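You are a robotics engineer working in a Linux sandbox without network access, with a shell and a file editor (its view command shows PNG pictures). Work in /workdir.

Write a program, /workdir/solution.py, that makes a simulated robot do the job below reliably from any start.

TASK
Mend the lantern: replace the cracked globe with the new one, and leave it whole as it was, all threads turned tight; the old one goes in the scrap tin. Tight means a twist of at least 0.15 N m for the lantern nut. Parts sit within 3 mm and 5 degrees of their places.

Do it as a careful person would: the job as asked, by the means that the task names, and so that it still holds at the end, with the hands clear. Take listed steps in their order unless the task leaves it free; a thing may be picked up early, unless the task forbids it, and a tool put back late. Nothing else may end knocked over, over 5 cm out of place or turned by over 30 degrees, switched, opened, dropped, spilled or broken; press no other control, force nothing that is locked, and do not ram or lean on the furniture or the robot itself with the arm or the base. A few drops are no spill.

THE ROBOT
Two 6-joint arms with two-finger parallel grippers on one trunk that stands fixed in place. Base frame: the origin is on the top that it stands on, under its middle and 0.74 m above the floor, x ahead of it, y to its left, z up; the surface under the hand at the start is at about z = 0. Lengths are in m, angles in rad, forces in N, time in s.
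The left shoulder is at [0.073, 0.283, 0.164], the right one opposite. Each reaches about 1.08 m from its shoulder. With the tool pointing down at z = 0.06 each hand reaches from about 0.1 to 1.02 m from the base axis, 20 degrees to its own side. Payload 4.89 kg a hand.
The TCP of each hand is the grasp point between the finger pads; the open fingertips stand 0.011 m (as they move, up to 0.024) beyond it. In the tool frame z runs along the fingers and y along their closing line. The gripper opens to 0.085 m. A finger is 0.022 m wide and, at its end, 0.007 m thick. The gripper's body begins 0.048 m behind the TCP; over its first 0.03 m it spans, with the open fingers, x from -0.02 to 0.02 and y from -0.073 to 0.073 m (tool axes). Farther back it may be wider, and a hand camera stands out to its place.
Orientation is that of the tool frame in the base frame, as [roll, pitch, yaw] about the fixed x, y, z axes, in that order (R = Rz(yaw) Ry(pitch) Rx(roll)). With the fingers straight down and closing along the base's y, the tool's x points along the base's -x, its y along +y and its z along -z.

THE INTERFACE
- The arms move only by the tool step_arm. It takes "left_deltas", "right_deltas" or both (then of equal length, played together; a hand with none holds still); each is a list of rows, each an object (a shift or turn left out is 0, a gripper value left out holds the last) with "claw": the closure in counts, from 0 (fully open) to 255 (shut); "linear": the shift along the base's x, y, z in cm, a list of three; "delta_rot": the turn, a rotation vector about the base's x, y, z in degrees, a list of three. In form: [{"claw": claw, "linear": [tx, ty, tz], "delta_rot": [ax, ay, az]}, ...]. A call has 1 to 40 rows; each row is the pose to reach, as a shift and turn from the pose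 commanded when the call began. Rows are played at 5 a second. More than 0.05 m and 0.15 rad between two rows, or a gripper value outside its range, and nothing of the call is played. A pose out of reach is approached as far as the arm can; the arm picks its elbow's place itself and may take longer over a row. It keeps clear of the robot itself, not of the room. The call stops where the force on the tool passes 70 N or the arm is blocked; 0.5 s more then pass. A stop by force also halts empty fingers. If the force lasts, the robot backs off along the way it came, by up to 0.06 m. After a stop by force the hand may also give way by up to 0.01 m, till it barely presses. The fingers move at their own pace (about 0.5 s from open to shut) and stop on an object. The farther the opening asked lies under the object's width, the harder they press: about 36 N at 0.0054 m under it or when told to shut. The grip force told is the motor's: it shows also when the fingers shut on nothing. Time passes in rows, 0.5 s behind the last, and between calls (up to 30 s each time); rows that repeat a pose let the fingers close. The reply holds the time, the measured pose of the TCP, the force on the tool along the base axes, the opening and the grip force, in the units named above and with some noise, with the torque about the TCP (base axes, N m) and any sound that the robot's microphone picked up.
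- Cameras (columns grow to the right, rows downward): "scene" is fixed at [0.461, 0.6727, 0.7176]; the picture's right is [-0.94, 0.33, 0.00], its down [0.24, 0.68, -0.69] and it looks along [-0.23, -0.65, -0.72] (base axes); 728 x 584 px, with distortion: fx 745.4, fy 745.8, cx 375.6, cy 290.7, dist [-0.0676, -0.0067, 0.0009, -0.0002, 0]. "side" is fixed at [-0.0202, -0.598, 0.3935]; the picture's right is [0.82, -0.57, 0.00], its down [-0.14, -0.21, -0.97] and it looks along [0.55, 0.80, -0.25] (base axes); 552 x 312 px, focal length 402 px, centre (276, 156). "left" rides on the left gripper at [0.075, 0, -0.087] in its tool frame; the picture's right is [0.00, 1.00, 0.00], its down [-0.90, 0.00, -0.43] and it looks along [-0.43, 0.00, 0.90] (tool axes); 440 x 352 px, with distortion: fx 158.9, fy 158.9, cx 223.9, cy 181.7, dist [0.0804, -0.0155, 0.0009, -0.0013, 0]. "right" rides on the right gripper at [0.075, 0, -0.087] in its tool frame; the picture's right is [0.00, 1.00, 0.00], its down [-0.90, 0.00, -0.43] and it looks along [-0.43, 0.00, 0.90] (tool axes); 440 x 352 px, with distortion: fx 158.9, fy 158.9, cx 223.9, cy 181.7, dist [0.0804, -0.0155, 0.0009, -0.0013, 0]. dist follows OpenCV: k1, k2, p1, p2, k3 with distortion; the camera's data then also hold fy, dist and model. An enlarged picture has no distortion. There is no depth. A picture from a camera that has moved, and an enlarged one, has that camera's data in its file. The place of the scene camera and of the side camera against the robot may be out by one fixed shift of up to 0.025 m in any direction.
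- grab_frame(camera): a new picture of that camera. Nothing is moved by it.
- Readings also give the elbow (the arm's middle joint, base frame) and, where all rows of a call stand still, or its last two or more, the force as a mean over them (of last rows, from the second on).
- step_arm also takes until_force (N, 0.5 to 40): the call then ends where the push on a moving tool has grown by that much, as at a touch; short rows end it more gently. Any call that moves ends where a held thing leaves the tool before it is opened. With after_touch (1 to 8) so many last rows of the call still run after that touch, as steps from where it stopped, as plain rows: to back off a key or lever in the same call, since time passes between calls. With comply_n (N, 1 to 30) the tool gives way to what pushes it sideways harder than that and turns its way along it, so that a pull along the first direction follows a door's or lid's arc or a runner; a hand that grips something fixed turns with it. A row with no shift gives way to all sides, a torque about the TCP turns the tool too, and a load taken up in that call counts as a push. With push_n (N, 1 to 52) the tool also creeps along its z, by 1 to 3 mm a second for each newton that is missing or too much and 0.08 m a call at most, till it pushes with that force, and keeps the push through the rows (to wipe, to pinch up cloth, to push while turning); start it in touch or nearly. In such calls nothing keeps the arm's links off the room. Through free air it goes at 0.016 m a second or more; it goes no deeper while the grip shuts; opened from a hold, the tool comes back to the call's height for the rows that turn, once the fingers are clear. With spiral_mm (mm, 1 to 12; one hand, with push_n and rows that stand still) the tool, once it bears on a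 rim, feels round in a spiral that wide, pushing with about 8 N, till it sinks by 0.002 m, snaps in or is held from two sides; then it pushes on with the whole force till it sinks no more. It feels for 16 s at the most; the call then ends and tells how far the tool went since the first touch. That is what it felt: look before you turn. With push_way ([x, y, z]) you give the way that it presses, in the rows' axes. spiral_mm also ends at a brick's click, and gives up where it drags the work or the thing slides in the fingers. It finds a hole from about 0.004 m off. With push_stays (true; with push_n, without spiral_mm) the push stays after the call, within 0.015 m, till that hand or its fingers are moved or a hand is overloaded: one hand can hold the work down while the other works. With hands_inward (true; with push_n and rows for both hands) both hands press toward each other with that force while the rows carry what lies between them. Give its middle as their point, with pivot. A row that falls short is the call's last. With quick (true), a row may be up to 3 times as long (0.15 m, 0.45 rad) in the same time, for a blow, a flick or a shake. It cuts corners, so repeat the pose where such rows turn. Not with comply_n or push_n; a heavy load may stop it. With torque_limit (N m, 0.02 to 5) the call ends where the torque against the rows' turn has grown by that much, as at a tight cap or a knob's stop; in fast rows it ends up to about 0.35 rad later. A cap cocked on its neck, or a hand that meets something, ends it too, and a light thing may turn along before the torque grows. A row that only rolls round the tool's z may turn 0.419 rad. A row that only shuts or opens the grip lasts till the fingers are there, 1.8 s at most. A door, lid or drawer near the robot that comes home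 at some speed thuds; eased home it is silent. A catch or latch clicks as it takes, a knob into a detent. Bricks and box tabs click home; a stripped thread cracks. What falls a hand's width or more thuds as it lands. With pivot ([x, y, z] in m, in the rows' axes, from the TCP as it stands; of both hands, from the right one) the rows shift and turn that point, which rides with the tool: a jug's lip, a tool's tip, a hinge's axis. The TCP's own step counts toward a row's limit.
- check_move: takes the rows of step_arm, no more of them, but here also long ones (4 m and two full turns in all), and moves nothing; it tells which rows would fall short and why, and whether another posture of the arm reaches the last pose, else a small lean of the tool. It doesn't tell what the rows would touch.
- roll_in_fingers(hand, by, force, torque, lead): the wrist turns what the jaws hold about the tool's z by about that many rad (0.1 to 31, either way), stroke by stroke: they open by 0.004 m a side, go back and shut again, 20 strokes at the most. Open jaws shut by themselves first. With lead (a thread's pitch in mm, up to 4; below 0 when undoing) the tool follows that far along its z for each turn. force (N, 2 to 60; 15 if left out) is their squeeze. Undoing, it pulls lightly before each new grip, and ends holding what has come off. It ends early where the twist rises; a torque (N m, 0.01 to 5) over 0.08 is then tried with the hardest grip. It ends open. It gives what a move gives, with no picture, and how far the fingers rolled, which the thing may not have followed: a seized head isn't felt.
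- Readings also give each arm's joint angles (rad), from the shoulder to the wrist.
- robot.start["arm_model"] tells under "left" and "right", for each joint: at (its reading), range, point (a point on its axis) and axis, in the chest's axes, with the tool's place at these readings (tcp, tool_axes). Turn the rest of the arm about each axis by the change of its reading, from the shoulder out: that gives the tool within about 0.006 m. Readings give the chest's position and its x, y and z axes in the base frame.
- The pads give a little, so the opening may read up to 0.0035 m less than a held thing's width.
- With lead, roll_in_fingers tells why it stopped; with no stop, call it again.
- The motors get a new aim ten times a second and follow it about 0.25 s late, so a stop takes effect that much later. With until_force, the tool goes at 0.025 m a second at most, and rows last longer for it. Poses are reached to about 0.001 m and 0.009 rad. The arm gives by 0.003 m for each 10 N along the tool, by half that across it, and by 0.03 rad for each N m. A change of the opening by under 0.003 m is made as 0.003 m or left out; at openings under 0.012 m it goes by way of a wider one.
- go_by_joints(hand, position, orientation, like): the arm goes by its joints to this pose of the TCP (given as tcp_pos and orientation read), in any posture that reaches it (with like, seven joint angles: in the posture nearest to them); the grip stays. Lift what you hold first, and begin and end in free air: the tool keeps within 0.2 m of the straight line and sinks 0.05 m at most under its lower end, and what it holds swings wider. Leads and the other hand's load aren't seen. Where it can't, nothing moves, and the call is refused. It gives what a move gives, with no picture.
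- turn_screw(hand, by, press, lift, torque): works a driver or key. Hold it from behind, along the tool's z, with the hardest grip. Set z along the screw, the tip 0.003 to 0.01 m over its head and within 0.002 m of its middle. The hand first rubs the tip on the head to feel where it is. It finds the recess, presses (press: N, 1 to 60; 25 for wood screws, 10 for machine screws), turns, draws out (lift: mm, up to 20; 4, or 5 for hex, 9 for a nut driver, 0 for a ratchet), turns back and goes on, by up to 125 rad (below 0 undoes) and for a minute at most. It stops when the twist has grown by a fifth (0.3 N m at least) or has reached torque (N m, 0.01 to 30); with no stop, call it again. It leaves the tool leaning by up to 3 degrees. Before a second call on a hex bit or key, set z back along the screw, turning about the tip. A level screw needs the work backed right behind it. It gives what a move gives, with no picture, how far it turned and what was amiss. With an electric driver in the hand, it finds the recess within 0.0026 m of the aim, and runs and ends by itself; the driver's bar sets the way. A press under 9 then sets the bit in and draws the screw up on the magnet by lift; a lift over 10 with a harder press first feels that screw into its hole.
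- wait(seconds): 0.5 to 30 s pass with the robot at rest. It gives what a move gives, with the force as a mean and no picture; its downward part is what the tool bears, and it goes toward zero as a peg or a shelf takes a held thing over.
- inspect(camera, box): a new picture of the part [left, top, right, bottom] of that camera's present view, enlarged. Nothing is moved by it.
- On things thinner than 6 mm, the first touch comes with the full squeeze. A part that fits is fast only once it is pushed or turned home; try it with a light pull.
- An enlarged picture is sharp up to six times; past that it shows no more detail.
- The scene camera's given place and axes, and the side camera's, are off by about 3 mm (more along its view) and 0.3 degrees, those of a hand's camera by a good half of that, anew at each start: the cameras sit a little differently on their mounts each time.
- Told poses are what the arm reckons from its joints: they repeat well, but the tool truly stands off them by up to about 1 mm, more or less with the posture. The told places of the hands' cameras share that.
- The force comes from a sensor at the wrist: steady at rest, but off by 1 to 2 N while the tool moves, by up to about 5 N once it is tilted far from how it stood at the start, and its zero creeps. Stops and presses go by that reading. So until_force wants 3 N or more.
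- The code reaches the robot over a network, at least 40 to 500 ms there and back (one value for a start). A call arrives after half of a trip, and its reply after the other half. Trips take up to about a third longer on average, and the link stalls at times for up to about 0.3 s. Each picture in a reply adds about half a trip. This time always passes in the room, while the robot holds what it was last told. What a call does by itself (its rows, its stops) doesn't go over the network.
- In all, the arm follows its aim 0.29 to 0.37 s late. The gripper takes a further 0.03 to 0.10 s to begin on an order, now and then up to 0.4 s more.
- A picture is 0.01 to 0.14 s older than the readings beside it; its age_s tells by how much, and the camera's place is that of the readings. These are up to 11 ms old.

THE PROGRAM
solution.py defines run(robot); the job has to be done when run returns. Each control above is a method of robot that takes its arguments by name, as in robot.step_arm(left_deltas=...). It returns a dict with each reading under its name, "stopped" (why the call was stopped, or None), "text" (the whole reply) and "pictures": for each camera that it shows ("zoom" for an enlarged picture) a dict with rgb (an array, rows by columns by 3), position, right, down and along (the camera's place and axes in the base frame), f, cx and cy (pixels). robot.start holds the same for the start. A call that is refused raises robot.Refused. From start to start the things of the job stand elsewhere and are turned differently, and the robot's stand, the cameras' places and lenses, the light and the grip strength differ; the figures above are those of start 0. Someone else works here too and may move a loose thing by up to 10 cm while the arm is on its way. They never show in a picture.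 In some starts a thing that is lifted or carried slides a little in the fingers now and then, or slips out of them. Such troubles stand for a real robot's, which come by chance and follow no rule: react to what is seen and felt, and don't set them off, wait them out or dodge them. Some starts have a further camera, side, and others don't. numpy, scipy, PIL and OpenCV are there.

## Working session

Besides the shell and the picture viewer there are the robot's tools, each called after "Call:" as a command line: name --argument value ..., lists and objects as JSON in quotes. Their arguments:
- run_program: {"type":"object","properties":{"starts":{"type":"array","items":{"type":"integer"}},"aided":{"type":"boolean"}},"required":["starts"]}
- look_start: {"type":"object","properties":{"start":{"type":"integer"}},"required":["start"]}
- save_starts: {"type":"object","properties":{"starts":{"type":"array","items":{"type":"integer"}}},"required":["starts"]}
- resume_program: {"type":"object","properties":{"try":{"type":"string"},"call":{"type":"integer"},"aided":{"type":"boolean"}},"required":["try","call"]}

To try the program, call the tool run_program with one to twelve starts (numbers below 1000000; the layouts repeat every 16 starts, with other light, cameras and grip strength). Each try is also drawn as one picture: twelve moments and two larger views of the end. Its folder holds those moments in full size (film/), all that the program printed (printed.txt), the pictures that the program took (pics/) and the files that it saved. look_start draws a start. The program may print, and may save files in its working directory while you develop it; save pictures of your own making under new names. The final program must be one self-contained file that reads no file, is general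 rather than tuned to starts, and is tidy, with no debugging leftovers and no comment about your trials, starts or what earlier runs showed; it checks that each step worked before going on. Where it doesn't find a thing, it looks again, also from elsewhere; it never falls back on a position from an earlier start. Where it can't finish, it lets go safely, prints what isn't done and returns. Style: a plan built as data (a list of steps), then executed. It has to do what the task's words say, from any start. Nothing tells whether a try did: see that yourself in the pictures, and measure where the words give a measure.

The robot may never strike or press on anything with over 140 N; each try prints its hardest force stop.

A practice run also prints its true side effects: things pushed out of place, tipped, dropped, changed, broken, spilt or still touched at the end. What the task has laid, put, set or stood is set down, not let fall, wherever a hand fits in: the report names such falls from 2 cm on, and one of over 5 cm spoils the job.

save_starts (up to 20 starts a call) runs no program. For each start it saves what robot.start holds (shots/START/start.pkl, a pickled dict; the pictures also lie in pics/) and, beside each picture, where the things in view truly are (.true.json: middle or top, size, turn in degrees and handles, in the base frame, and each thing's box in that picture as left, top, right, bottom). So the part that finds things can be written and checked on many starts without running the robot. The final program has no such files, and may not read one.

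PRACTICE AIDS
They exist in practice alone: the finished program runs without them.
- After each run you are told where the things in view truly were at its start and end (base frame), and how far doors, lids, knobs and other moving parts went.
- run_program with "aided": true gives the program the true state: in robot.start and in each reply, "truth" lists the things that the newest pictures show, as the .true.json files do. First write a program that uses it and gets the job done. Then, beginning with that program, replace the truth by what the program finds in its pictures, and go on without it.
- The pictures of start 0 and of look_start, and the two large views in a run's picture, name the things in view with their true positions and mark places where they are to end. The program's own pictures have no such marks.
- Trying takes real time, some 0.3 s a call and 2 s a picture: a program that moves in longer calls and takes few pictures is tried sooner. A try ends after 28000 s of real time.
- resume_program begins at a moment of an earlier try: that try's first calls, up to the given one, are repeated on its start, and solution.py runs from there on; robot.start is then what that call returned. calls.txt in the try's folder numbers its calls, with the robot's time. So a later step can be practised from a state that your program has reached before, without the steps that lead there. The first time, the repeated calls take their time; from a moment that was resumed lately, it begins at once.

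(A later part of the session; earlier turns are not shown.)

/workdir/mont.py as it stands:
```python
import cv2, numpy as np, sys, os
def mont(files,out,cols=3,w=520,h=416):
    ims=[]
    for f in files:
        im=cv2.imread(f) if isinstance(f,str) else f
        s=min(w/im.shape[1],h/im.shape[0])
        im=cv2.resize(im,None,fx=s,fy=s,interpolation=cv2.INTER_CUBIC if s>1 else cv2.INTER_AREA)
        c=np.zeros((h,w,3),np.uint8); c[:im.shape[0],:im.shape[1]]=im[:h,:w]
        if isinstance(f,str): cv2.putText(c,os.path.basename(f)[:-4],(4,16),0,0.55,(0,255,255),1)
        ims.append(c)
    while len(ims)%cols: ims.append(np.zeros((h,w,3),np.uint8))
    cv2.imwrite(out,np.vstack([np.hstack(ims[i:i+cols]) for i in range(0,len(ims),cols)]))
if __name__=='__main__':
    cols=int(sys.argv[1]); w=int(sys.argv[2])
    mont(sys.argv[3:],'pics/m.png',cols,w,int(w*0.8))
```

View /workdir/pics/m.png

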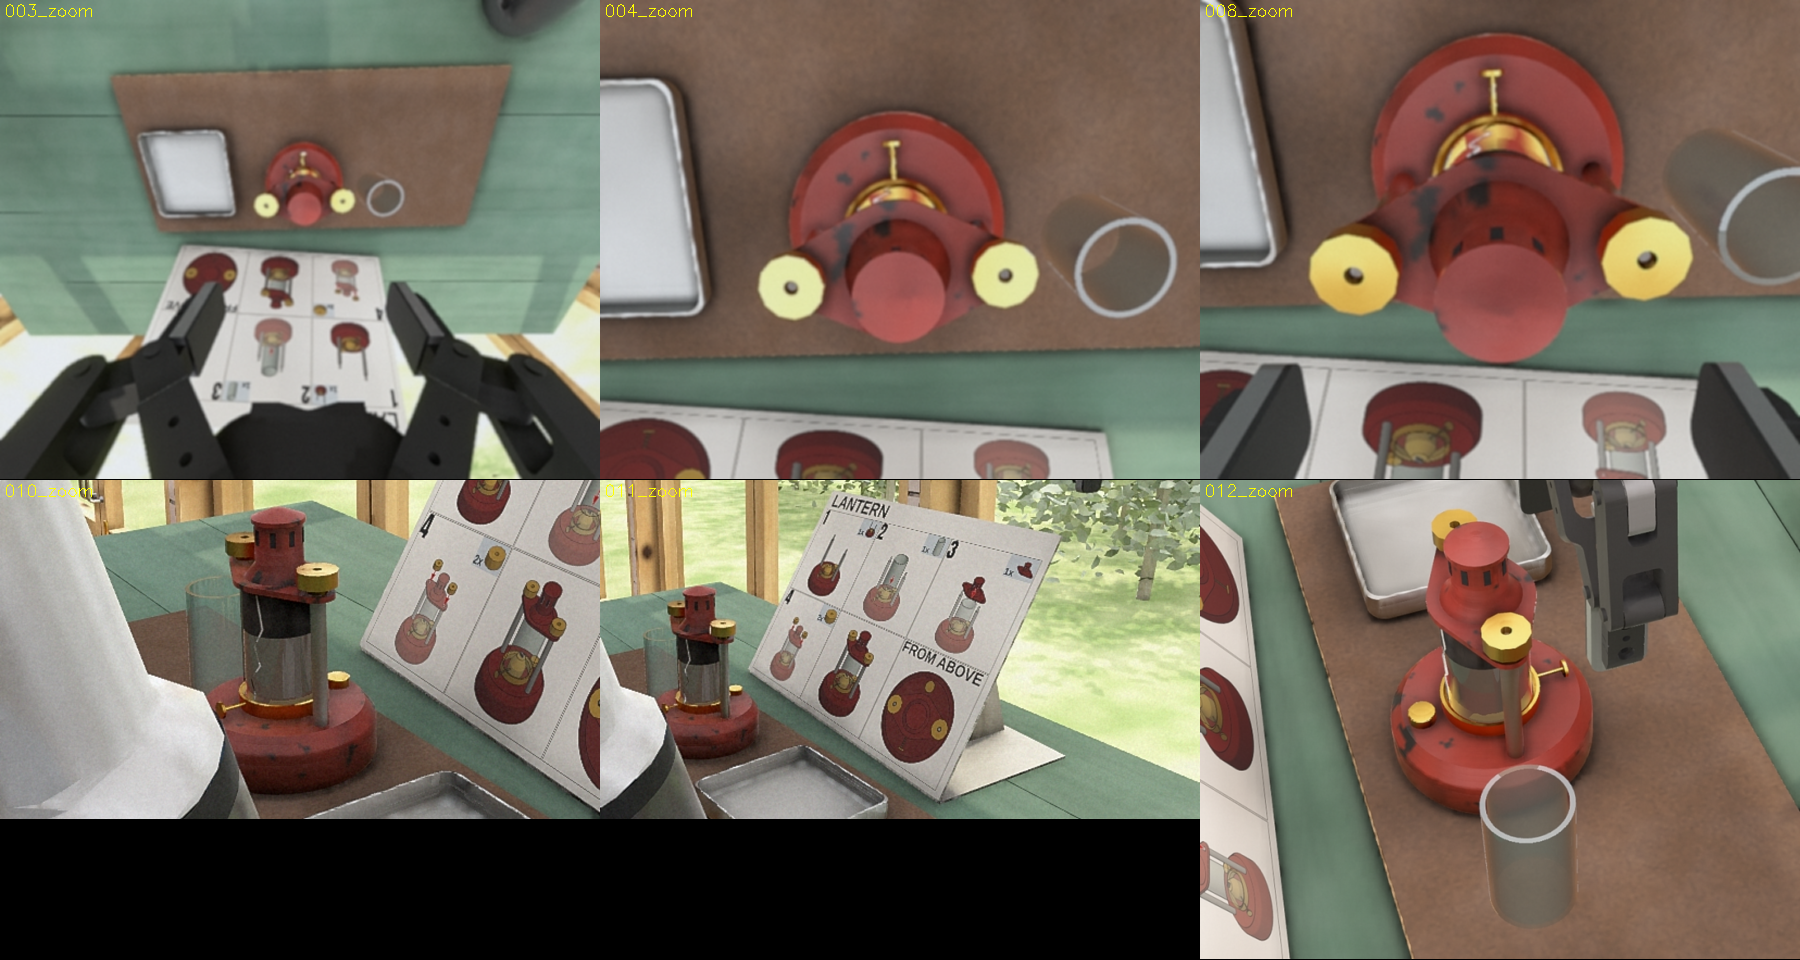

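```bash
cd /workdir; cat > dev.py <<'E'
import numpy as np, cv2, pickle
from scipy.spatial.transform import Rotation as Rot
np.set_printoptions(precision=4, suppress=True, linewidth=200)
def down(yaw):
    return Rot.from_euler('z', yaw, degrees=True) * Rot.from_euler('xyz', [np.pi, 0, np.pi])
def claw(w): return int(round(np.clip(255*(1-w/0.085),0,255)))
class A:
    def __init__(s, robot):
        s.r = robot; s.last = robot.start
    def pose(s, h):
        return np.array(s.last[h + '_tcp_pos']), Rot.from_euler('xyz', s.last[h + '_orientation'])
    def yaw(s,h):
        return np.degrees((s.pose(h)[1]*down(0).inv()).as_euler('xyz')[2])
    def show(s,h,tag=''):
        l=s.last
        print(f"{tag} t={l['t']} p={l[h+'_tcp_pos']} yaw={s.yaw(h):.1f} F={l[h+'_wrist_force']} M={l[h+'_moment']} w={l[h+'_grip_width']} g={l[h+'_gripper_force']} stop={l['stopped']}")
        extra=[x for x in l['text'].split('\n') if not x.startswith(('left','right','chest','t:'))]
        if extra: print('    >>',extra)
    def move(s, h, p=None, R=None, cl=None, step=0.04, settle=1, **kw):
        p0, R0 = s.pose(h)
        d = np.zeros(3) if p is None else np.array(p) - p0
        rv = np.zeros(3) if R is None else (R * R0.inv()).as_rotvec()
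        n = int(max(1, np.ceil(np.linalg.norm(d) / step), np.ceil(np.linalg.norm(rv) / 0.13)))
        rows = [dict(linear=list(d * 100 * k / n), delta_rot=list(np.degrees(rv) * k / n)) for k in list(range(1, n + 1))+[n]*settle]
        if cl is not None:
            for r in rows: r['claw'] = cl
        s.last = s.r.step_arm(**{h + '_deltas': rows}, **kw)
        s.show(h,'move')
        return s.last
    def rows(s,h,rows,**kw):
        s.last = s.r.step_arm(**{h + '_deltas': rows}, **kw); s.show(h,'rows'); return s.last
    def call(s,name,h,**kw):
        s.last=getattr(s.r,name)(**kw); s.show(h,name); return s.last
    def zoom(s,cam,p,half):
        c=s.r.start['pictures'][cam] if cam in('scene','side') else None
        d=np.array(p)-c['position']; z=d@c['along']
        u=c['cx']+c['f']*(d@c['right'])/z; v=c['cy']+c['f']*(d@c['down'])/z
        H,W=c['rgb'].shape[:2]
        hv=half*c['f']/z; hu=hv*W/H
        r=s.r.inspect(camera=cam,box=[int(max(0,u-hu)),int(max(0,v-hv)),int(min(W,u+hu)),int(min(H,v+hv))])
        return r
def tr(r,names=('lantern nut','lantern tank','lantern hood','globe','cracked globe')):
    for t in r.get('truth',[]):
        if t['name'] in names and 'centre' in t: print('      T',t['name'],t['centre'],t['yaw'],t['tilt'],t['foot_top_z'])
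E
cat > solution.py <<'E'
import sys; sys.path.insert(0,'/workdir')
from dev import *
def run(robot):
    a = A(robot)
    T = robot.start['truth']
    nuts=sorted([np.array(t['centre']) for t in T if t['name']=='lantern nut'],key=lambda p:p[1])
    tank=[t for t in T if t['name']=='lantern tank'][0]
    a.move('right', [0.45, -0.35, 0.35])
    h='left'
    n=nuts[0]; y0=tank['yaw']+180
    a.move(h,[n[0],n[1],0.33])
    a.move(h,[n[0],n[1],0.24],down(y0),cl=claw(0.042))
    a.move(h,[n[0],n[1],0.177],step=0.01,until_force=5)
    tr(a.zoom('side',n,0.04)); a.zoom('scene',n,0.05); robot.inspect(camera=h,box=[160,160,290,264])
    a.rows(h,[dict(claw=claw(0.026))]*2)
    tr(a.zoom('side',n,0.04))
    a.call('roll_in_fingers',h,hand=h,by=-0.5,force=30,lead=-1.0)
    tr(a.zoom('side',n,0.04))
    a.call('roll_in_fingers',h,hand=h,by=-0.5,force=30,lead=-1.0)
    tr(a.zoom('side',n,0.04))
E
```

```text
(no output)
```

Call:
run_program --starts '[0]' --aided true

```text
start 0: the program ran to its end; ended at 33 s after 13 calls; force stops 0; side effects: none; picture: runs/003_start0/film.png
truly, at the start (base frame, m): lantern tank middle [0.344, 0.1, 0.086], turned -87.0 degrees; globe middle [0.353, 0.223, 0.057], turned -146.0 degrees; lantern hood middle [0.344, 0.1, 0.17], turned -87.0 degrees; lantern nut middle [0.341, 0.148, 0.155], turned -87.0 degrees; lantern nut middle [0.346, 0.052, 0.155], turned -87.0 degrees; cracked globe middle [0.344, 0.1, 0.097], turned -87.0 degrees; scrap tin top [0.331, -0.097, 0.016], turned -89.0 degrees; lantern leaflet middle [0.586, 0.045, 0.133], turned -94.0 degrees; left sixth garden window middle [0.83, -0.118, 0.229], turned to 0.0 degrees (shut 0.0, open 70.0); right fifth garden window middle [0.83, 0.468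, 0.229], turned to 0.0 degrees (shut 0.0, open 70.0); scrap tin middle [0.331, -0.097, 0.025], turned -89.0 degrees; lantern work board middle [0.307, 0.112, 0.006], turned -89.0 degrees
truly, at the end (base frame, m): lantern tank middle [0.344, 0.1, 0.086], turned -87.0 degrees; globe middle [0.353, 0.223, 0.057], turned -146.0 degrees; lantern hood middle [0.344, 0.1, 0.17], turned -87.0 degrees; lantern nut middle [0.341, 0.148, 0.155], turned -86.0 degrees; lantern nut middle [0.346, 0.052, 0.156], turned -30.0 degrees; cracked globe middle [0.344, 0.1, 0.097], turned -87.0 degrees; scrap tin top [0.331, -0.097, 0.016], turned -89.0 degrees; lantern work board middle [0.307, 0.112, 0.006], turned -89.0 degrees; scrap tin middle [0.331, -0.097, 0.025], turned -89.0 degrees; lantern leaflet middle [0.586, 0.045, 0.133], turned -94.0 degrees
truly, parts that move: left sixth garden window turns from 0 (shut) to 70 (open) degrees: 0 at the start, 0 to 0 on the way, 0 at the end; right fifth garden window turns from 0 (shut) to 70 (open) degrees: 0 at the start, 0 to 0 on the way, 0 at the end
move t=2.6 p=[0.4495, -0.3502, 0.3494] yaw=0.0 F=[0.2, -0.5, -0.1] M=[0.07, 0.04, 0.0] w=0.0852 g=0.1 stop=None
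move t=5.3 p=[0.3453, 0.0524, 0.3299] yaw=-0.0 F=[1.0, -0.3, 0.6] M=[0.04, 0.14, 0.02] w=0.0852 g=0.1 stop=None
move t=8.9 p=[0.3463, 0.052, 0.2399] yaw=93.2 F=[-0.2, 0.0, 0.7] M=[0.0, -0.03, 0.05] w=0.0424 g=0.0 stop=None
move t=12.4 p=[0.3463, 0.052, 0.177] yaw=93.2 F=[0.3, -0.2, 0.5] M=[0.02, 0.01, 0.02] w=0.0424 g=0.1 stop=None
      T lantern tank [0.344, 0.1, 0.086] -87.0 0 [0.012, 0.16]
      T globe [0.353, 0.223, 0.057] -146.0 0 [0.012, 0.102]
      T lantern hood [0.344, 0.1, 0.17] -87.0 0 [0.144, 0.196]
      T lantern nut [0.341, 0.148, 0.155] -87.0 0 [0.147, 0.163]
      T lantern nut [0.346, 0.052, 0.155] -87.0 0 [0.147, 0.163]
      T cracked globe [0.344, 0.1, 0.097] -87.0 0 [0.052, 0.142]
rows t=14.4 p=[0.3464, 0.0519, 0.1773] yaw=93.2 F=[0.4, -0.1, 0.2] M=[-0.02, 0.01, 0.02] w=0.0288 g=17.1 stop=None
      T lantern tank [0.344, 0.1, 0.086] -87.0 0 [0.012, 0.16]
      T globe [0.353, 0.223, 0.057] -146.0 0 [0.012, 0.102]
      T lantern hood [0.344, 0.1, 0.17] -87.0 0 [0.143, 0.196]
      T lantern nut [0.341, 0.148, 0.155] -87.0 0 [0.147, 0.163]
      T lantern nut [0.346, 0.052, 0.155] -87.0 0 [0.147, 0.163]
      T cracked globe [0.344, 0.1, 0.097] -87.0 0 [0.052, 0.142]
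roll_in_fingers t=26.8 p=[0.3463, 0.0519, 0.1784] yaw=76.8 F=[0.6, -0.5, 0.2] M=[0.08, 0.09, 0.02] w=0.044 g=0.1 stop=None
    >> ['fingers rolled: -0.506', 'strokes: 1']
      T lantern tank [0.344, 0.1, 0.086] -87.0 0 [0.012, 0.16]
      T globe [0.353, 0.223, 0.057] -146.0 0 [0.012, 0.102]
      T lantern hood [0.344, 0.1, 0.17] -87.0 0 [0.144, 0.196]
      T lantern nut [0.341, 0.148, 0.155] -86.0 0 [0.147, 0.163]
      T lantern nut [0.346, 0.052, 0.156] -59.0 0 [0.148, 0.164]
      T cracked globe [0.344, 0.1, 0.097] -87.0 0 [0.052, 0.142]
roll_in_fingers t=32.6 p=[0.3466, 0.0519, 0.1777] yaw=105.6 F=[-0.3, -0.7, -0.5] M=[0.1, -0.03, 0.02] w=0.044 g=0.1 stop=None
    >> ['fingers rolled: -0.506', 'strokes: 1']
      T lantern tank [0.344, 0.1, 0.086] -87.0 0 [0.012, 0.16]
      T globe [0.353, 0.223, 0.057] -146.0 0 [0.012, 0.102]
      T lantern hood [0.344, 0.1, 0.17] -87.0 0 [0.144, 0.196]
      T lantern nut [0.341, 0.148, 0.155] -86.0 0 [0.147, 0.163]
      T lantern nut [0.346, 0.052, 0.156] -30.0 0 [0.148, 0.164]
      T cracked globe [0.344, 0.1, 0.097] -87.0 0 [0.052, 0.142]
```

```bash
cd /workdir; P=runs/003_start0/pics; python3 mont.py 3 600 $P/*zoom.png
```

```text
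(no output)
```

View /workdir/pics/m.png

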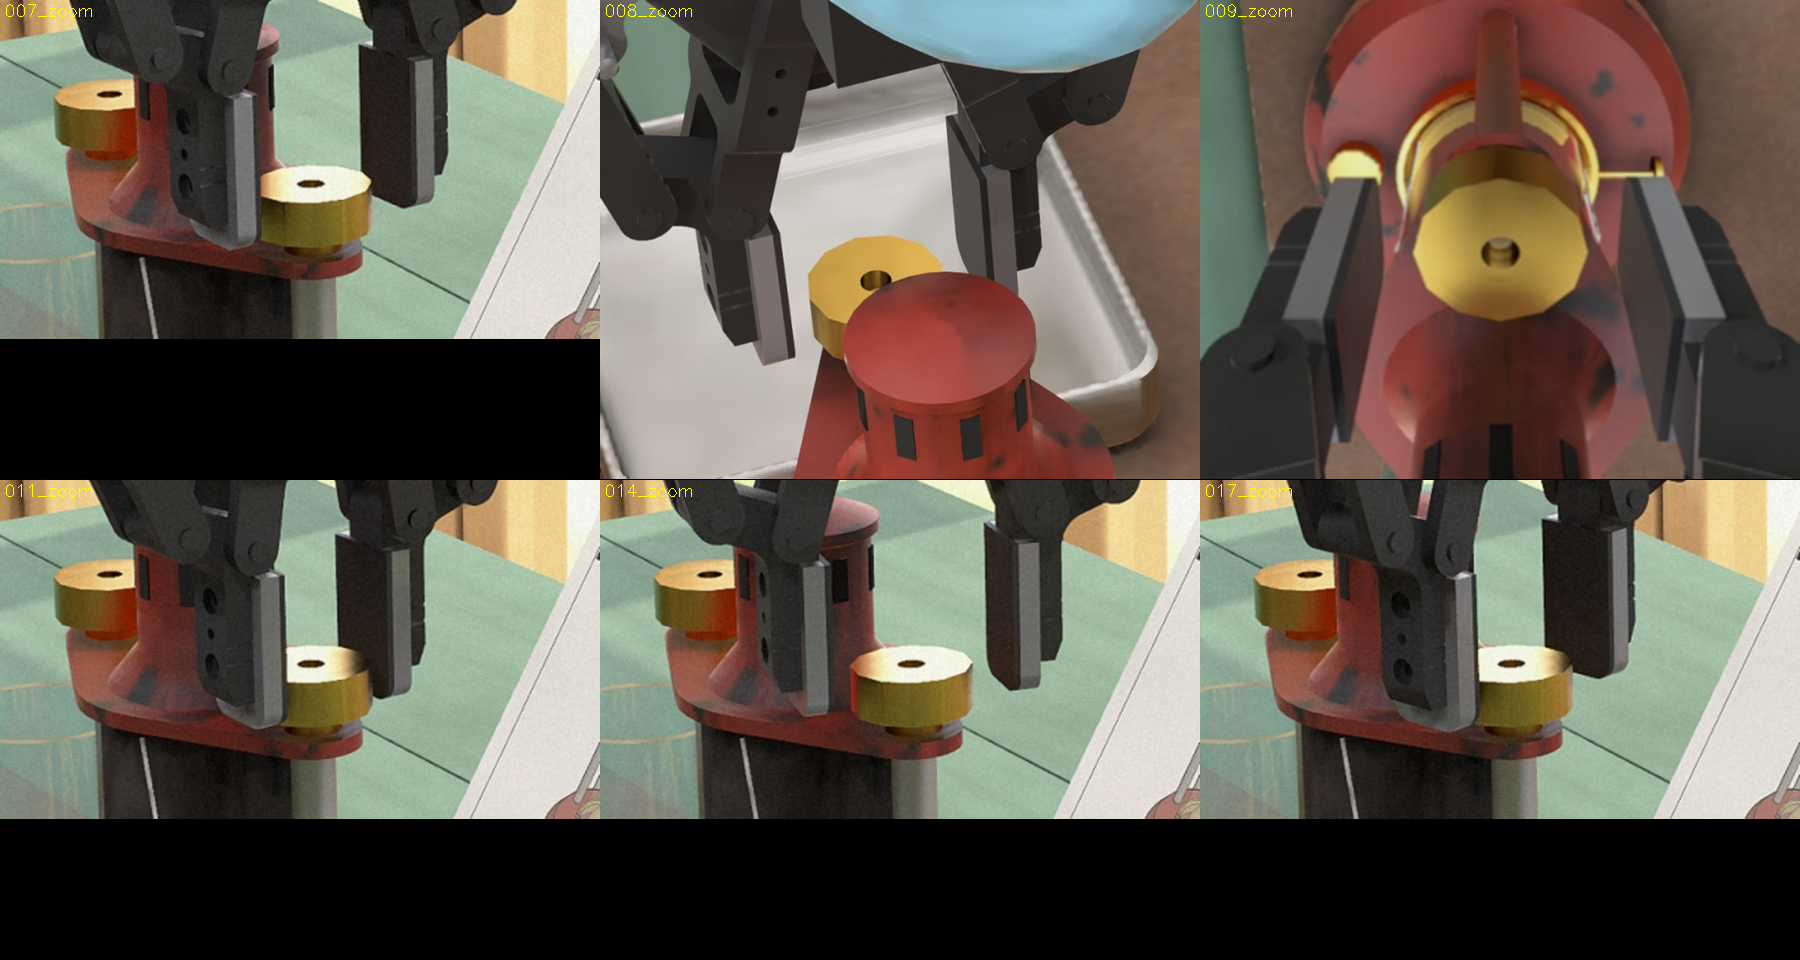

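```bash
cd /workdir; cat > solution.py <<'E'
import sys; sys.path.insert(0,'/workdir')
from dev import *
def run(robot):
    a = A(robot)
    T = robot.start['truth']
    nuts=sorted([np.array(t['centre']) for t in T if t['name']=='lantern nut'],key=lambda p:p[1])
    tank=[t for t in T if t['name']=='lantern tank'][0]
    a.move('right', [0.45, -0.35, 0.35])
    h='left'
    n=nuts[0]; y0=tank['yaw']
    a.move(h,[n[0],n[1],0.33])
    a.move(h,[n[0],n[1],0.24],down(y0),cl=claw(0.040))
    robot.inspect(camera=h,box=[160,110,290,214])
    a.move(h,[n[0],n[1],0.177],down(y0-30),step=0.01)
    robot.inspect(camera=h,box=[160,160,290,264])
    C,O=claw(0.024),claw(0.040)
    a.rows(h,[dict(claw=C)]*2)
    for k in range(6):
        a.rows(h,[dict(delta_rot=[0,0,2])])
    a.rows(h,[dict(claw=O)]*2)
    a.move(h,[n[0],n[1],0.177],down(y0-30))
    for k in range(12):
        rows=[]
        for j in range(3):
            rows+=[dict(claw=C)]+[dict(delta_rot=[0,0,x]) for x in(20,40,60,60)]+[dict(claw=O,delta_rot=[0,0,60])]+[dict(delta_rot=[0,0,x]) for x in(40,20,0,0)]
        a.rows(h,rows)
        tr(a.zoom('side',n,0.03),['lantern nut','lantern tank'])
        a.rows(h,[dict(linear=[0,0,0.04])])
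E
```

```text
(no output)
```

Call:
run_program --starts '[0]' --aided true

```text
start 0: the program ran to its end; ended at 145 s after 51 calls; force stops 0; side effects: none; picture: runs/004_start0/film.png
truly, at the start (base frame, m): lantern tank middle [0.344, 0.1, 0.086], turned -87.0 degrees; globe middle [0.353, 0.223, 0.057], turned -146.0 degrees; lantern hood middle [0.344, 0.1, 0.17], turned -87.0 degrees; lantern nut middle [0.341, 0.148, 0.155], turned -87.0 degrees; lantern nut middle [0.346, 0.052, 0.155], turned -87.0 degrees; cracked globe middle [0.344, 0.1, 0.097], turned -87.0 degrees; scrap tin top [0.331, -0.097, 0.016], turned -89.0 degrees; lantern leaflet middle [0.586, 0.045, 0.133], turned -94.0 degrees; left sixth garden window middle [0.83, -0.118, 0.229], turned to 0.0 degrees (shut 0.0, open 70.0); right fifth garden window middle [0.83, 0.468, 0.229], turned to 0.0 degrees (shut 0.0, open 70.0); scrap tin middle [0.331, -0.097, 0.025], turned -89.0 degrees; lantern work board middle [0.307, 0.112, 0.006], turned -89.0 degrees
truly, at the end (base frame, m): lantern tank middle [0.344, 0.099, 0.086], turned -87.0 degrees; globe middle [0.353, 0.223, 0.057], turned -146.0 degrees; lantern hood middle [0.344, 0.099, 0.17], turned -87.0 degrees; lantern nut middle [0.341, 0.147, 0.155], turned -87.0 degrees; lantern nut middle [0.346, 0.051, 0.161], turned 162.0 degrees; cracked globe middle [0.343, 0.099, 0.097], turned -87.0 degrees; scrap tin top [0.331, -0.097, 0.016], turned -89.0 degrees; lantern work board middle [0.307, 0.112, 0.006], turned -89.0 degrees; scrap tin middle [0.331, -0.097, 0.025], turned -89.0 degrees; lantern leaflet middle [0.586, 0.045, 0.133], turned -94.0 degrees
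truly, parts that move: left sixth garden window turns from 0 (shut) to 70 (open) degrees: 0 at the start, 0 to 0 on the way, 0 at the end; right fifth garden window turns from 0 (shut) to 70 (open) degrees: 0 at the start, 0 to 0 on the way, 0 at the end
.3, -0.7, -0.1] M=[0.09, 0.03, 0.01] w=0.04 g=0.0 stop=None
      T lantern tank [0.344, 0.099, 0.086] -87.0 0 [0.012, 0.16]
      T lantern nut [0.341, 0.147, 0.155] -87.0 0 [0.147, 0.163]
      T lantern nut [0.346, 0.051, 0.159] 22.0 0 [0.151, 0.167]
rows t=93.7 p=[0.3461, 0.0518, 0.179] yaw=-117.0 F=[0.3, -0.7, -0.2] M=[0.1, 0.04, 0.01] w=0.04 g=0.1 stop=None
rows t=102.9 p=[0.3462, 0.052, 0.1796] yaw=-117.4 F=[-0.1, -0.4, -0.8] M=[0.05, -0.03, 0.01] w=0.0404 g=0.1 stop=None
      T lantern tank [0.344, 0.099, 0.086] -87.0 0 [0.012, 0.16]
      T lantern nut [0.341, 0.147, 0.155] -87.0 0 [0.147, 0.163]
      T lantern nut [0.346, 0.051, 0.159] -173.0 0 [0.151, 0.167]
rows t=104.0 p=[0.3462, 0.052, 0.1796] yaw=-117.3 F=[-0.1, -0.3, -0.5] M=[0.05, -0.02, 0.01] w=0.0404 g=0.0 stop=None
rows t=113.0 p=[0.3462, 0.0521, 0.1795] yaw=-117.4 F=[-0.1, -0.4, -0.7] M=[0.07, -0.02, 0.02] w=0.0396 g=0.0 stop=None
      T lantern tank [0.344, 0.099, 0.086] -87.0 0 [0.012, 0.16]
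      T lantern nut [0.341, 0.147, 0.155] -87.0 0 [0.147, 0.163]
      T lantern nut [0.346, 0.051, 0.16] -6.0 0 [0.152, 0.168]
rows t=114.1 p=[0.3461, 0.052, 0.1807] yaw=-117.3 F=[-0.2, -0.5, -0.5] M=[0.09, -0.01, 0.01] w=0.0396 g=0.0 stop=None
rows t=123.2 p=[0.3461, 0.0519, 0.1808] yaw=-117.2 F=[-0.6, -0.5, -0.5] M=[0.08, -0.1, 0.0] w=0.04 g=0.0 stop=None
      T lantern tank [0.344, 0.099, 0.086] -87.0 0 [0.012, 0.16]
      T lantern nut [0.341, 0.147, 0.155] -87.0 0 [0.147, 0.163]
      T lantern nut [0.346, 0.051, 0.16] 170.0 0 [0.152, 0.168]
rows t=124.3 p=[0.3461, 0.0519, 0.1808] yaw=-117.1 F=[-0.3, -0.5, -0.2] M=[0.07, -0.06, 0.0] w=0.04 g=0.0 stop=None
rows t=133.3 p=[0.3461, 0.052, 0.1809] yaw=-117.4 F=[0.0, -0.4, -1.4] M=[0.04, -0.01, 0.01] w=0.04 g=0.0 stop=None
      T lantern tank [0.344, 0.099, 0.086] -87.0 0 [0.012, 0.16]
      T lantern nut [0.341, 0.147, 0.155] -87.0 0 [0.147, 0.163]
      T lantern nut [0.346, 0.051, 0.161] -8.0 0 [0.153, 0.169]
rows t=134.4 p=[0.346, 0.052, 0.1809] yaw=-117.3 F=[0.0, -0.6, -1.3] M=[0.08, 0.01, 0.01] w=0.04 g=0.1 stop=None
rows t=143.6 p=[0.3462, 0.0519, 0.1812] yaw=-117.0 F=[0.4, -0.2, -0.9] M=[0.03, 0.04, 0.03] w=0.04 g=0.1 stop=None
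      T lantern tank [0.344, 0.099, 0.086] -87.0 0 [0.012, 0.16]
      T lantern nut [0.341, 0.147, 0.155] -87.0 0 [0.147, 0.163]
      T lantern nut [0.346, 0.051, 0.161] 162.0 0 [0.153, 0.169]
rows t=144.7 p=[0.3462, 0.0519, 0.1812] yaw=-117.0 F=[0.3, 0.0, -1.1] M=[-0.01, 0.03, 0.02] w=0.04 g=0.0 stop=None
```

```bash
cd /workdir; ls runs
```

```text
002_start0
003_start0
004_start0
```

```bash
cd /workdir; grep -v "tank\|0.147, 0.163" runs/004_start0/printed.txt | head -50; P=runs/004_start0/pics; python3 mont.py 4 450 $(ls $P/*zoom.png | sed -n '1,3p;5p;8p;11p;13,14p')
```

```text
move t=2.6 p=[0.4495, -0.3502, 0.3494] yaw=0.0 F=[0.2, -0.5, -0.1] M=[0.07, 0.04, 0.0] w=0.0852 g=0.1 stop=None
move t=5.3 p=[0.3453, 0.0524, 0.3299] yaw=-0.0 F=[1.0, -0.3, 0.6] M=[0.04, 0.14, 0.02] w=0.0852 g=0.1 stop=None
move t=8.7 p=[0.3465, 0.0518, 0.2396] yaw=-86.8 F=[0.1, -0.4, 0.1] M=[0.07, -0.01, 0.02] w=0.0404 g=0.0 stop=None
move t=11.2 p=[0.3459, 0.0521, 0.1775] yaw=-116.9 F=[0.3, -0.8, 0.0] M=[0.11, 0.06, 0.03] w=0.0404 g=0.1 stop=None
rows t=12.9 p=[0.3459, 0.052, 0.1776] yaw=-117.1 F=[0.6, -0.2, 0.7] M=[0.08, 0.1, 0.04] w=0.028 g=20.6 stop=None
rows t=13.9 p=[0.3459, 0.052, 0.1776] yaw=-115.1 F=[0.3, 0.0, 0.3] M=[-0.05, 0.0, 0.01] w=0.0276 g=19.7 stop=None
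rows t=14.9 p=[0.3459, 0.052, 0.1776] yaw=-112.9 F=[0.4, 0.1, 0.1] M=[-0.03, 0.02, 0.05] w=0.0272 g=18.9 stop=None
rows t=15.8 p=[0.346, 0.052, 0.1776] yaw=-111.1 F=[0.6, -0.6, 1.4] M=[0.05, 0.05, 0.08] w=0.0272 g=18.2 stop=None
rows t=16.8 p=[0.346, 0.0519, 0.1776] yaw=-109.2 F=[0.4, -0.5, 0.0] M=[0.02, 0.04, -0.1] w=0.0268 g=18.2 stop=None
rows t=17.8 p=[0.346, 0.0519, 0.1776] yaw=-107.3 F=[0.6, 0.0, 0.2] M=[0.0, 0.03, -0.07] w=0.0268 g=17.2 stop=None
rows t=18.7 p=[0.346, 0.0519, 0.1776] yaw=-105.4 F=[0.7, -0.4, 0.6] M=[0.05, 0.04, -0.08] w=0.0268 g=16.8 stop=None
rows t=20.1 p=[0.346, 0.0519, 0.1776] yaw=-104.9 F=[0.4, -0.1, 0.5] M=[0.03, 0.05, 0.02] w=0.0404 g=0.1 stop=None
move t=21.5 p=[0.3465, 0.0523, 0.1768] yaw=-117.3 F=[0.0, 0.0, 0.3] M=[-0.02, 0.0, 0.02] w=0.0404 g=0.1 stop=None
rows t=30.6 p=[0.3465, 0.0523, 0.1767] yaw=-117.0 F=[0.7, -0.1, -0.1] M=[0.03, 0.1, 0.01] w=0.0404 g=0.1 stop=None
      T lantern nut [0.347, 0.052, 0.156] 88.0 0 [0.148, 0.164]
rows t=31.7 p=[0.3465, 0.0523, 0.1767] yaw=-116.9 F=[0.8, 0.0, -0.1] M=[0.01, 0.12, 0.0] w=0.0404 g=0.2 stop=None
rows t=41.0 p=[0.3465, 0.0524, 0.1771] yaw=-117.1 F=[0.2, 0.3, 0.4] M=[-0.05, 0.03, 0.0] w=0.04 g=0.1 stop=None
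      T lantern nut [0.347, 0.052, 0.156] -103.0 0 [0.148, 0.164]
rows t=42.1 p=[0.3465, 0.0524, 0.1771] yaw=-117.0 F=[0.1, 0.1, 0.7] M=[-0.01, 0.01, 0.0] w=0.04 g=0.0 stop=None
rows t=51.5 p=[0.3467, 0.0523, 0.1776] yaw=-117.3 F=[-0.2, -0.2, 0.3] M=[0.01, -0.06, 0.02] w=0.0396 g=0.0 stop=None
      T lantern nut [0.347, 0.052, 0.157] 67.0 0 [0.149, 0.165]
rows t=52.6 p=[0.3467, 0.0523, 0.1775] yaw=-117.1 F=[0.0, -0.5, 0.3] M=[0.06, -0.02, 0.01] w=0.0396 g=0.0 stop=None
rows t=61.8 p=[0.3462, 0.0522, 0.178] yaw=-117.2 F=[0.3, -0.4, -0.1] M=[0.05, 0.05, 0.02] w=0.0404 g=0.1 stop=None
      T lantern nut [0.347, 0.052, 0.157] -128.0 0 [0.149, 0.165]
rows t=62.9 p=[0.3462, 0.0522, 0.178] yaw=-117.1 F=[0.2, 0.1, 0.1] M=[-0.03, 0.02, 0.02] w=0.0404 g=0.1 stop=None
rows t=71.8 p=[0.3462, 0.052, 0.1781] yaw=-117.0 F=[0.7, -0.1, -0.3] M=[0.0, 0.09, 0.01] w=0.0404 g=0.1 stop=None
      T lantern nut [0.346, 0.051, 0.158] 41.0 0 [0.15, 0.166]
rows t=73.0 p=[0.3459, 0.052, 0.1783] yaw=-117.0 F=[0.0, -0.4, -0.6] M=[0.04, -0.01, 0.0] w=0.0404 g=0.1 stop=None
rows t=82.1 p=[0.346, 0.0519, 0.1787] yaw=-117.2 F=[0.2, 0.0, -0.5] M=[0.01, 0.0, 0.02] w=0.04 g=0.1 stop=None
      T lantern nut [0.346, 0.051, 0.158] -149.0 0 [0.15, 0.166]
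rows t=83.2 p=[0.346, 0.0519, 0.1787] yaw=-117.1 F=[0.0, -0.1, -0.5] M=[0.05, -0.02, 0.01] w=0.04 g=0.1 stop=None
rows t=92.6 p=[0.3461, 0.0518, 0.179] yaw=-117.1 F=[0.3, -0.7, -0.1] M=[0.09, 0.03, 0.01] w=0.04 g=0.0 stop=None
      T lantern nut [0.346, 0.051, 0.159] 22.0 0 [0.151, 0.167]
rows t=93.7 p=[0.3461, 0.0518, 0.179] yaw=-117.0 F=[0.3, -0.7, -0.2] M=[0.1, 0.04, 0.01] w=0.04 g=0.1 stop=None
rows t=102.9 p=[0.3462, 0.052, 0.1796] yaw=-117.4 F=[-0.1, -0.4, -0.8] M=[0.05, -0.03, 0.01] w=0.0404 g=0.1 stop=None
      T lantern nut [0.346, 0.051, 0.159] -173.0 0 [0.151, 0.167]
rows t=104.0 p=[0.3462, 0.052, 0.1796] yaw=-117.3 F=[-0.1, -0.3, -0.5] M=[0.05, -0.02, 0.01] w=0.0404 g=0.0 stop=None
rows t=113.0 p=[0.3462, 0.0521, 0.1795] yaw=-117.4 F=[-0.1, -0.4, -0.7] M=[0.07, -0.02, 0.02] w=0.0396 g=0.0 stop=None
      T lantern nut [0.346, 0.051, 0.16] -6.0 0 [0.152, 0.168]
rows t=114.1 p=[0.3461, 0.052, 0.1807] yaw=-117.3 F=[-0.2, -0.5, -0.5] M=[0.09, -0.01, 0.01] w=0.0396 g=0.0 stop=None
rows t=123.2 p=[0.3461, 0.0519, 0.1808] yaw=-117.2 F=[-0.6, -0.5, -0.5] M=[0.08, -0.1, 0.0] w=0.04 g=0.0 stop=None
      T lantern nut [0.346, 0.051, 0.16] 170.0 0 [0.152, 0.168]
rows t=124.3 p=[0.3461, 0.0519, 0.1808] yaw=-117.1 F=[-0.3, -0.5, -0.2] M=[0.07, -0.06, 0.0] w=0.04 g=0.0 stop=None
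rows t=133.3 p=[0.3461, 0.052, 0.1809] yaw=-117.4 F=[0.0, -0.4, -1.4] M=[0.04, -0.01, 0.01] w=0.04 g=0.0 stop=None
      T lantern nut [0.346, 0.051, 0.161] -8.0 0 [0.153, 0.169]
rows t=134.4 p=[0.346, 0.052, 0.1809] yaw=-117.3 F=[0.0, -0.6, -1.3] M=[0.08, 0.01, 0.01] w=0.04 g=0.1 stop=None
rows t=143.6 p=[0.3462, 0.0519, 0.1812] yaw=-117.0 F=[0.4, -0.2, -0.9] M=[0.03, 0.04, 0.03] w=0.04 g=0.1 stop=None
      T lantern nut [0.346, 0.051, 0.161] 162.0 0 [0.153, 0.169]
rows t=144.7 p=[0.3462, 0.0519, 0.1812] yaw=-117.0 F=[0.3, 0.0, -1.1] M=[-0.01, 0.03, 0.02] w=0.04 g=0.0 stop=None
```

View /workdir/pics/m.png

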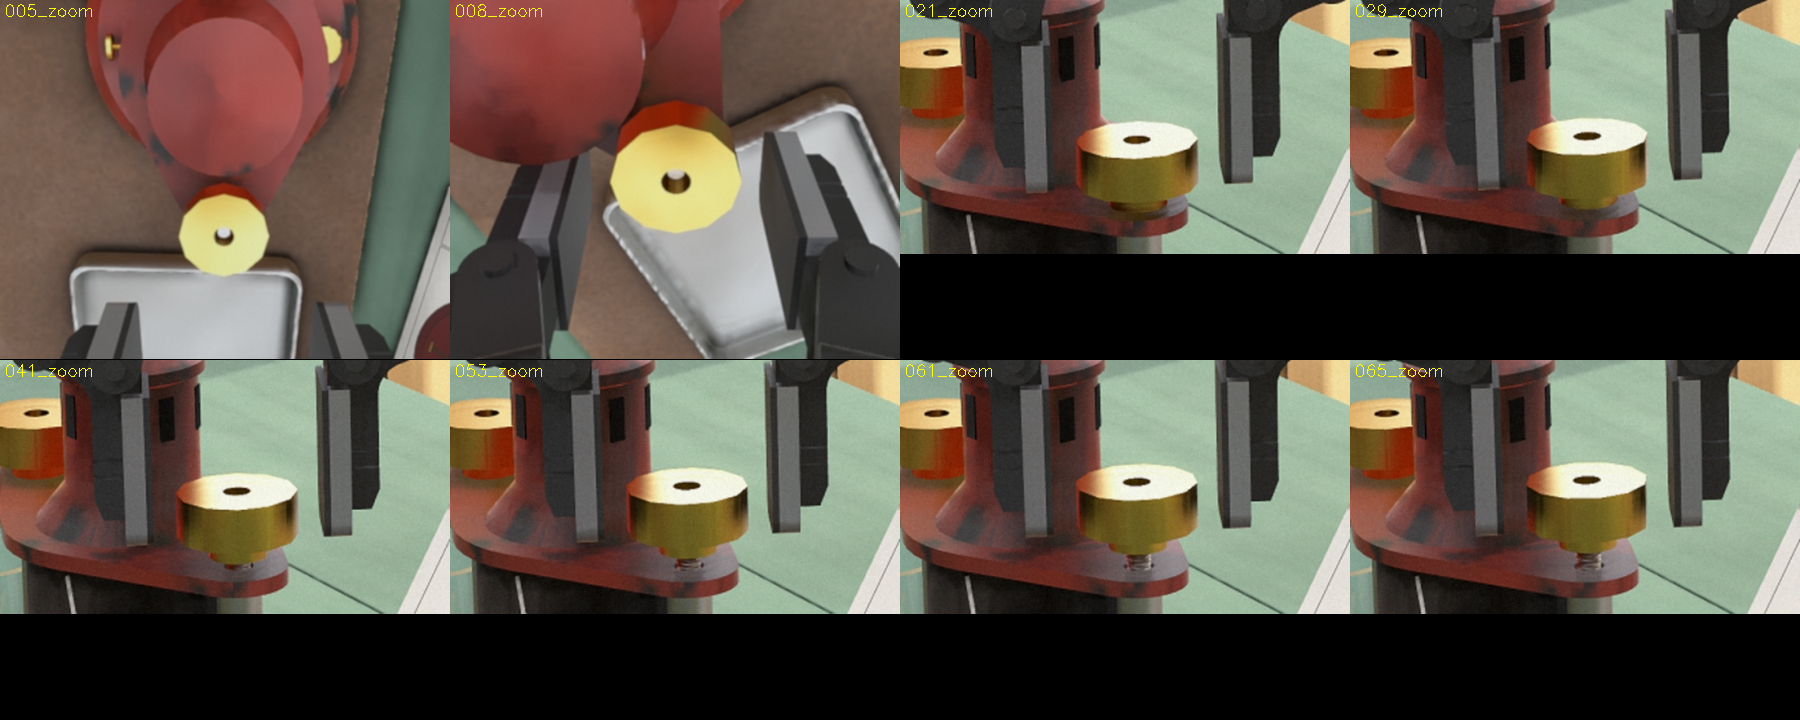

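```bash
cd /workdir; cat > solution.py <<'E'
import sys; sys.path.insert(0,'/workdir')
from dev import *
import time
def run(robot):
    a = A(robot)
    T = robot.start['truth']
    nuts=sorted([np.array(t['centre']) for t in T if t['name']=='lantern nut'],key=lambda p:p[1])
    tank=[t for t in T if t['name']=='lantern tank'][0]
    a.move('right', [0.45, -0.35, 0.35])
    h='left'
    n=nuts[0]; y0=tank['yaw']
    a.move(h,[n[0],n[1],0.33])
    a.move(h,[n[0],n[1],0.24],down(y0-45),cl=claw(0.037))
    a.move(h,[n[0],n[1],0.180],down(y0-45),step=0.01,settle=3)
    a.zoom('side',n+[0,0,0.02],0.04)
    C,O=claw(0.024),claw(0.037)
    def stroke(z):
        L=[0,0,z*100]
        return [dict(claw=C,linear=L)]+[dict(linear=L,delta_rot=[0,0,x]) for x in(23.5,47,70.5,94)]+[dict(claw=O,linear=L,delta_rot=[0,0,94])]+[dict(linear=L,delta_rot=[0,0,x]) for x in(70.5,47,23.5,0)]
    for k in range(10):
        t0=time.time()
        a.rows(h,stroke(0)+stroke(0)+stroke(0)+stroke(0))
        print('real',time.time()-t0)
        if k in (0,1,2,9): tr(a.zoom('side',n,0.03),['lantern nut','lantern tank'])
        a.move(h,[n[0],n[1],0.181+0.001*k],down(y0-45),settle=1)
    for k in range(16):
        a.rows(h,stroke(0)[:5]+[stroke(0)[4]]*2)
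        a.rows(h,[dict(linear=[0,0,0.1])]*4)
        tr(a.zoom('side',n+[0,0,0.01],0.03),['lantern nut','lantern tank'])
        a.rows(h,[dict(linear=[0,0,-0.1])]*2+[dict(linear=[0,0,-0.1],claw=O)])
        a.move(h,[n[0],n[1],0.190+0.00025*k],down(y0-45),settle=1)
E
```

```text
(no output)
```

Call:
run_program --starts '[0]' --aided true

```text
start 0: the program ran to its end; ended at 301 s after 109 calls; force stops 0; side effects: none; picture: runs/005_start0/film.png
truly, at the start (base frame, m): lantern tank middle [0.344, 0.1, 0.086], turned -87.0 degrees; globe middle [0.353, 0.223, 0.057], turned -146.0 degrees; lantern hood middle [0.344, 0.1, 0.17], turned -87.0 degrees; lantern nut middle [0.341, 0.148, 0.155], turned -87.0 degrees; lantern nut middle [0.346, 0.052, 0.155], turned -87.0 degrees; cracked globe middle [0.344, 0.1, 0.097], turned -87.0 degrees; scrap tin top [0.331, -0.097, 0.016], turned -89.0 degrees; lantern leaflet middle [0.586, 0.045, 0.133], turned -94.0 degrees; left sixth garden window middle [0.83, -0.118, 0.229], turned to 0.0 degrees (shut 0.0, open 70.0); right fifth garden window middle [0.83, 0.468, 0.229], turned to 0.0 degrees (shut 0.0, open 70.0); scrap tin middle [0.331, -0.097, 0.025], turned -89.0 degrees; lantern work board middle [0.307, 0.112, 0.006], turned -89.0 degrees
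truly, at the end (base frame, m): lantern tank middle [0.343, 0.099, 0.086], turned -85.0 degrees; globe middle [0.353, 0.223, 0.057], turned -146.0 degrees; lantern hood middle [0.343, 0.099, 0.17], turned -86.0 degrees; lantern nut middle [0.34, 0.146, 0.155], turned -85.0 degrees; lantern nut middle [0.347, 0.051, 0.161], turned -149.0 degrees; cracked globe middle [0.344, 0.098, 0.097], turned -85.0 degrees; scrap tin top [0.331, -0.097, 0.016], turned -89.0 degrees; lantern work board middle [0.307, 0.112, 0.006], turned -89.0 degrees; scrap tin middle [0.331, -0.097, 0.025], turned -89.0 degrees; lantern leaflet middle [0.586, 0.045, 0.133], turned -94.0 degrees
truly, parts that move: left sixth garden window turns from 0 (shut) to 70 (open) degrees: 0 at the start, 0 to 0 on the way, 0 at the end; right fifth garden window turns from 0 (shut) to 70 (open) degrees: 0 at the start, 0 to 0 on the way, 0 at the end
8.1 p=[0.3458, 0.052, 0.1929] yaw=-38.1 F=[-0.4, -0.4, -0.2] M=[0.09, -0.06, 0.01] w=0.0236 g=0.1 stop=None
      T lantern tank [0.343, 0.099, 0.086] -85.0 0 [0.012, 0.16]
      T lantern nut [0.34, 0.146, 0.155] -85.0 0 [0.147, 0.163]
      T lantern nut [0.347, 0.051, 0.161] -151.0 0 [0.153, 0.169]
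rows t=269.8 p=[0.3459, 0.0521, 0.192] yaw=-38.1 F=[0.1, 0.1, -0.1] M=[-0.01, 0.02, 0.01] w=0.0368 g=0.0 stop=None
move t=273.4 p=[0.346, 0.0518, 0.1932] yaw=-131.7 F=[0.4, -1.1, 0.0] M=[0.16, 0.04, -0.01] w=0.0368 g=0.1 stop=None
rows t=275.8 p=[0.3459, 0.0519, 0.1931] yaw=-37.7 F=[0.8, -0.1, -0.4] M=[0.0, 0.08, 0.03] w=0.024 g=0.0 stop=None
rows t=277.3 p=[0.3458, 0.052, 0.1942] yaw=-37.8 F=[0.4, -0.2, -0.6] M=[0.03, 0.05, 0.01] w=0.024 g=0.1 stop=None
      T lantern tank [0.343, 0.099, 0.086] -85.0 0 [0.012, 0.16]
      T lantern nut [0.34, 0.146, 0.155] -85.0 0 [0.147, 0.163]
      T lantern nut [0.347, 0.051, 0.161] -149.0 0 [0.153, 0.17]
rows t=279.0 p=[0.3458, 0.0522, 0.193] yaw=-37.8 F=[0.4, 0.0, -0.6] M=[-0.01, 0.02, 0.01] w=0.0368 g=0.0 stop=None
move t=282.6 p=[0.3459, 0.0522, 0.1933] yaw=-132.0 F=[-0.1, -0.1, -0.8] M=[0.02, -0.03, 0.01] w=0.0368 g=0.2 stop=None
rows t=285.2 p=[0.3457, 0.052, 0.1936] yaw=-38.1 F=[0.6, 0.1, -0.5] M=[-0.01, 0.08, 0.02] w=0.024 g=0.1 stop=None
rows t=286.7 p=[0.3457, 0.0521, 0.1946] yaw=-38.2 F=[0.5, 0.3, -0.7] M=[-0.05, 0.06, 0.01] w=0.024 g=0.0 stop=None
      T lantern tank [0.343, 0.099, 0.086] -85.0 0 [0.012, 0.16]
      T lantern nut [0.34, 0.146, 0.155] -85.0 0 [0.147, 0.163]
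      T lantern nut [0.347, 0.051, 0.161] -149.0 0 [0.153, 0.17]
rows t=288.4 p=[0.3456, 0.0521, 0.1936] yaw=-38.2 F=[0.5, 0.6, -0.1] M=[-0.1, 0.07, 0.0] w=0.0368 g=0.0 stop=None
move t=292.0 p=[0.3465, 0.0517, 0.1936] yaw=-132.1 F=[-0.1, -0.3, -0.2] M=[0.04, -0.01, -0.01] w=0.0368 g=0.1 stop=None
rows t=294.4 p=[0.3465, 0.0517, 0.1934] yaw=-38.0 F=[0.1, 0.9, -0.5] M=[-0.14, 0.0, 0.03] w=0.024 g=0.0 stop=None
rows t=295.9 p=[0.3465, 0.0518, 0.1944] yaw=-38.1 F=[0.3, 0.8, -0.6] M=[-0.13, 0.02, 0.03] w=0.024 g=0.0 stop=None
      T lantern tank [0.343, 0.099, 0.086] -85.0 0 [0.012, 0.16]
      T lantern nut [0.34, 0.146, 0.155] -85.0 0 [0.147, 0.163]
      T lantern nut [0.347, 0.051, 0.161] -149.0 0 [0.153, 0.17]
rows t=297.6 p=[0.3464, 0.0519, 0.1934] yaw=-38.1 F=[0.6, 0.3, -0.6] M=[-0.06, 0.09, 0.01] w=0.0368 g=0.1 stop=None
move t=301.2 p=[0.3462, 0.0518, 0.1939] yaw=-131.9 F=[0.1, 0.1, 0.0] M=[-0.02, 0.0, 0.0] w=0.0368 g=0.0 stop=None
```

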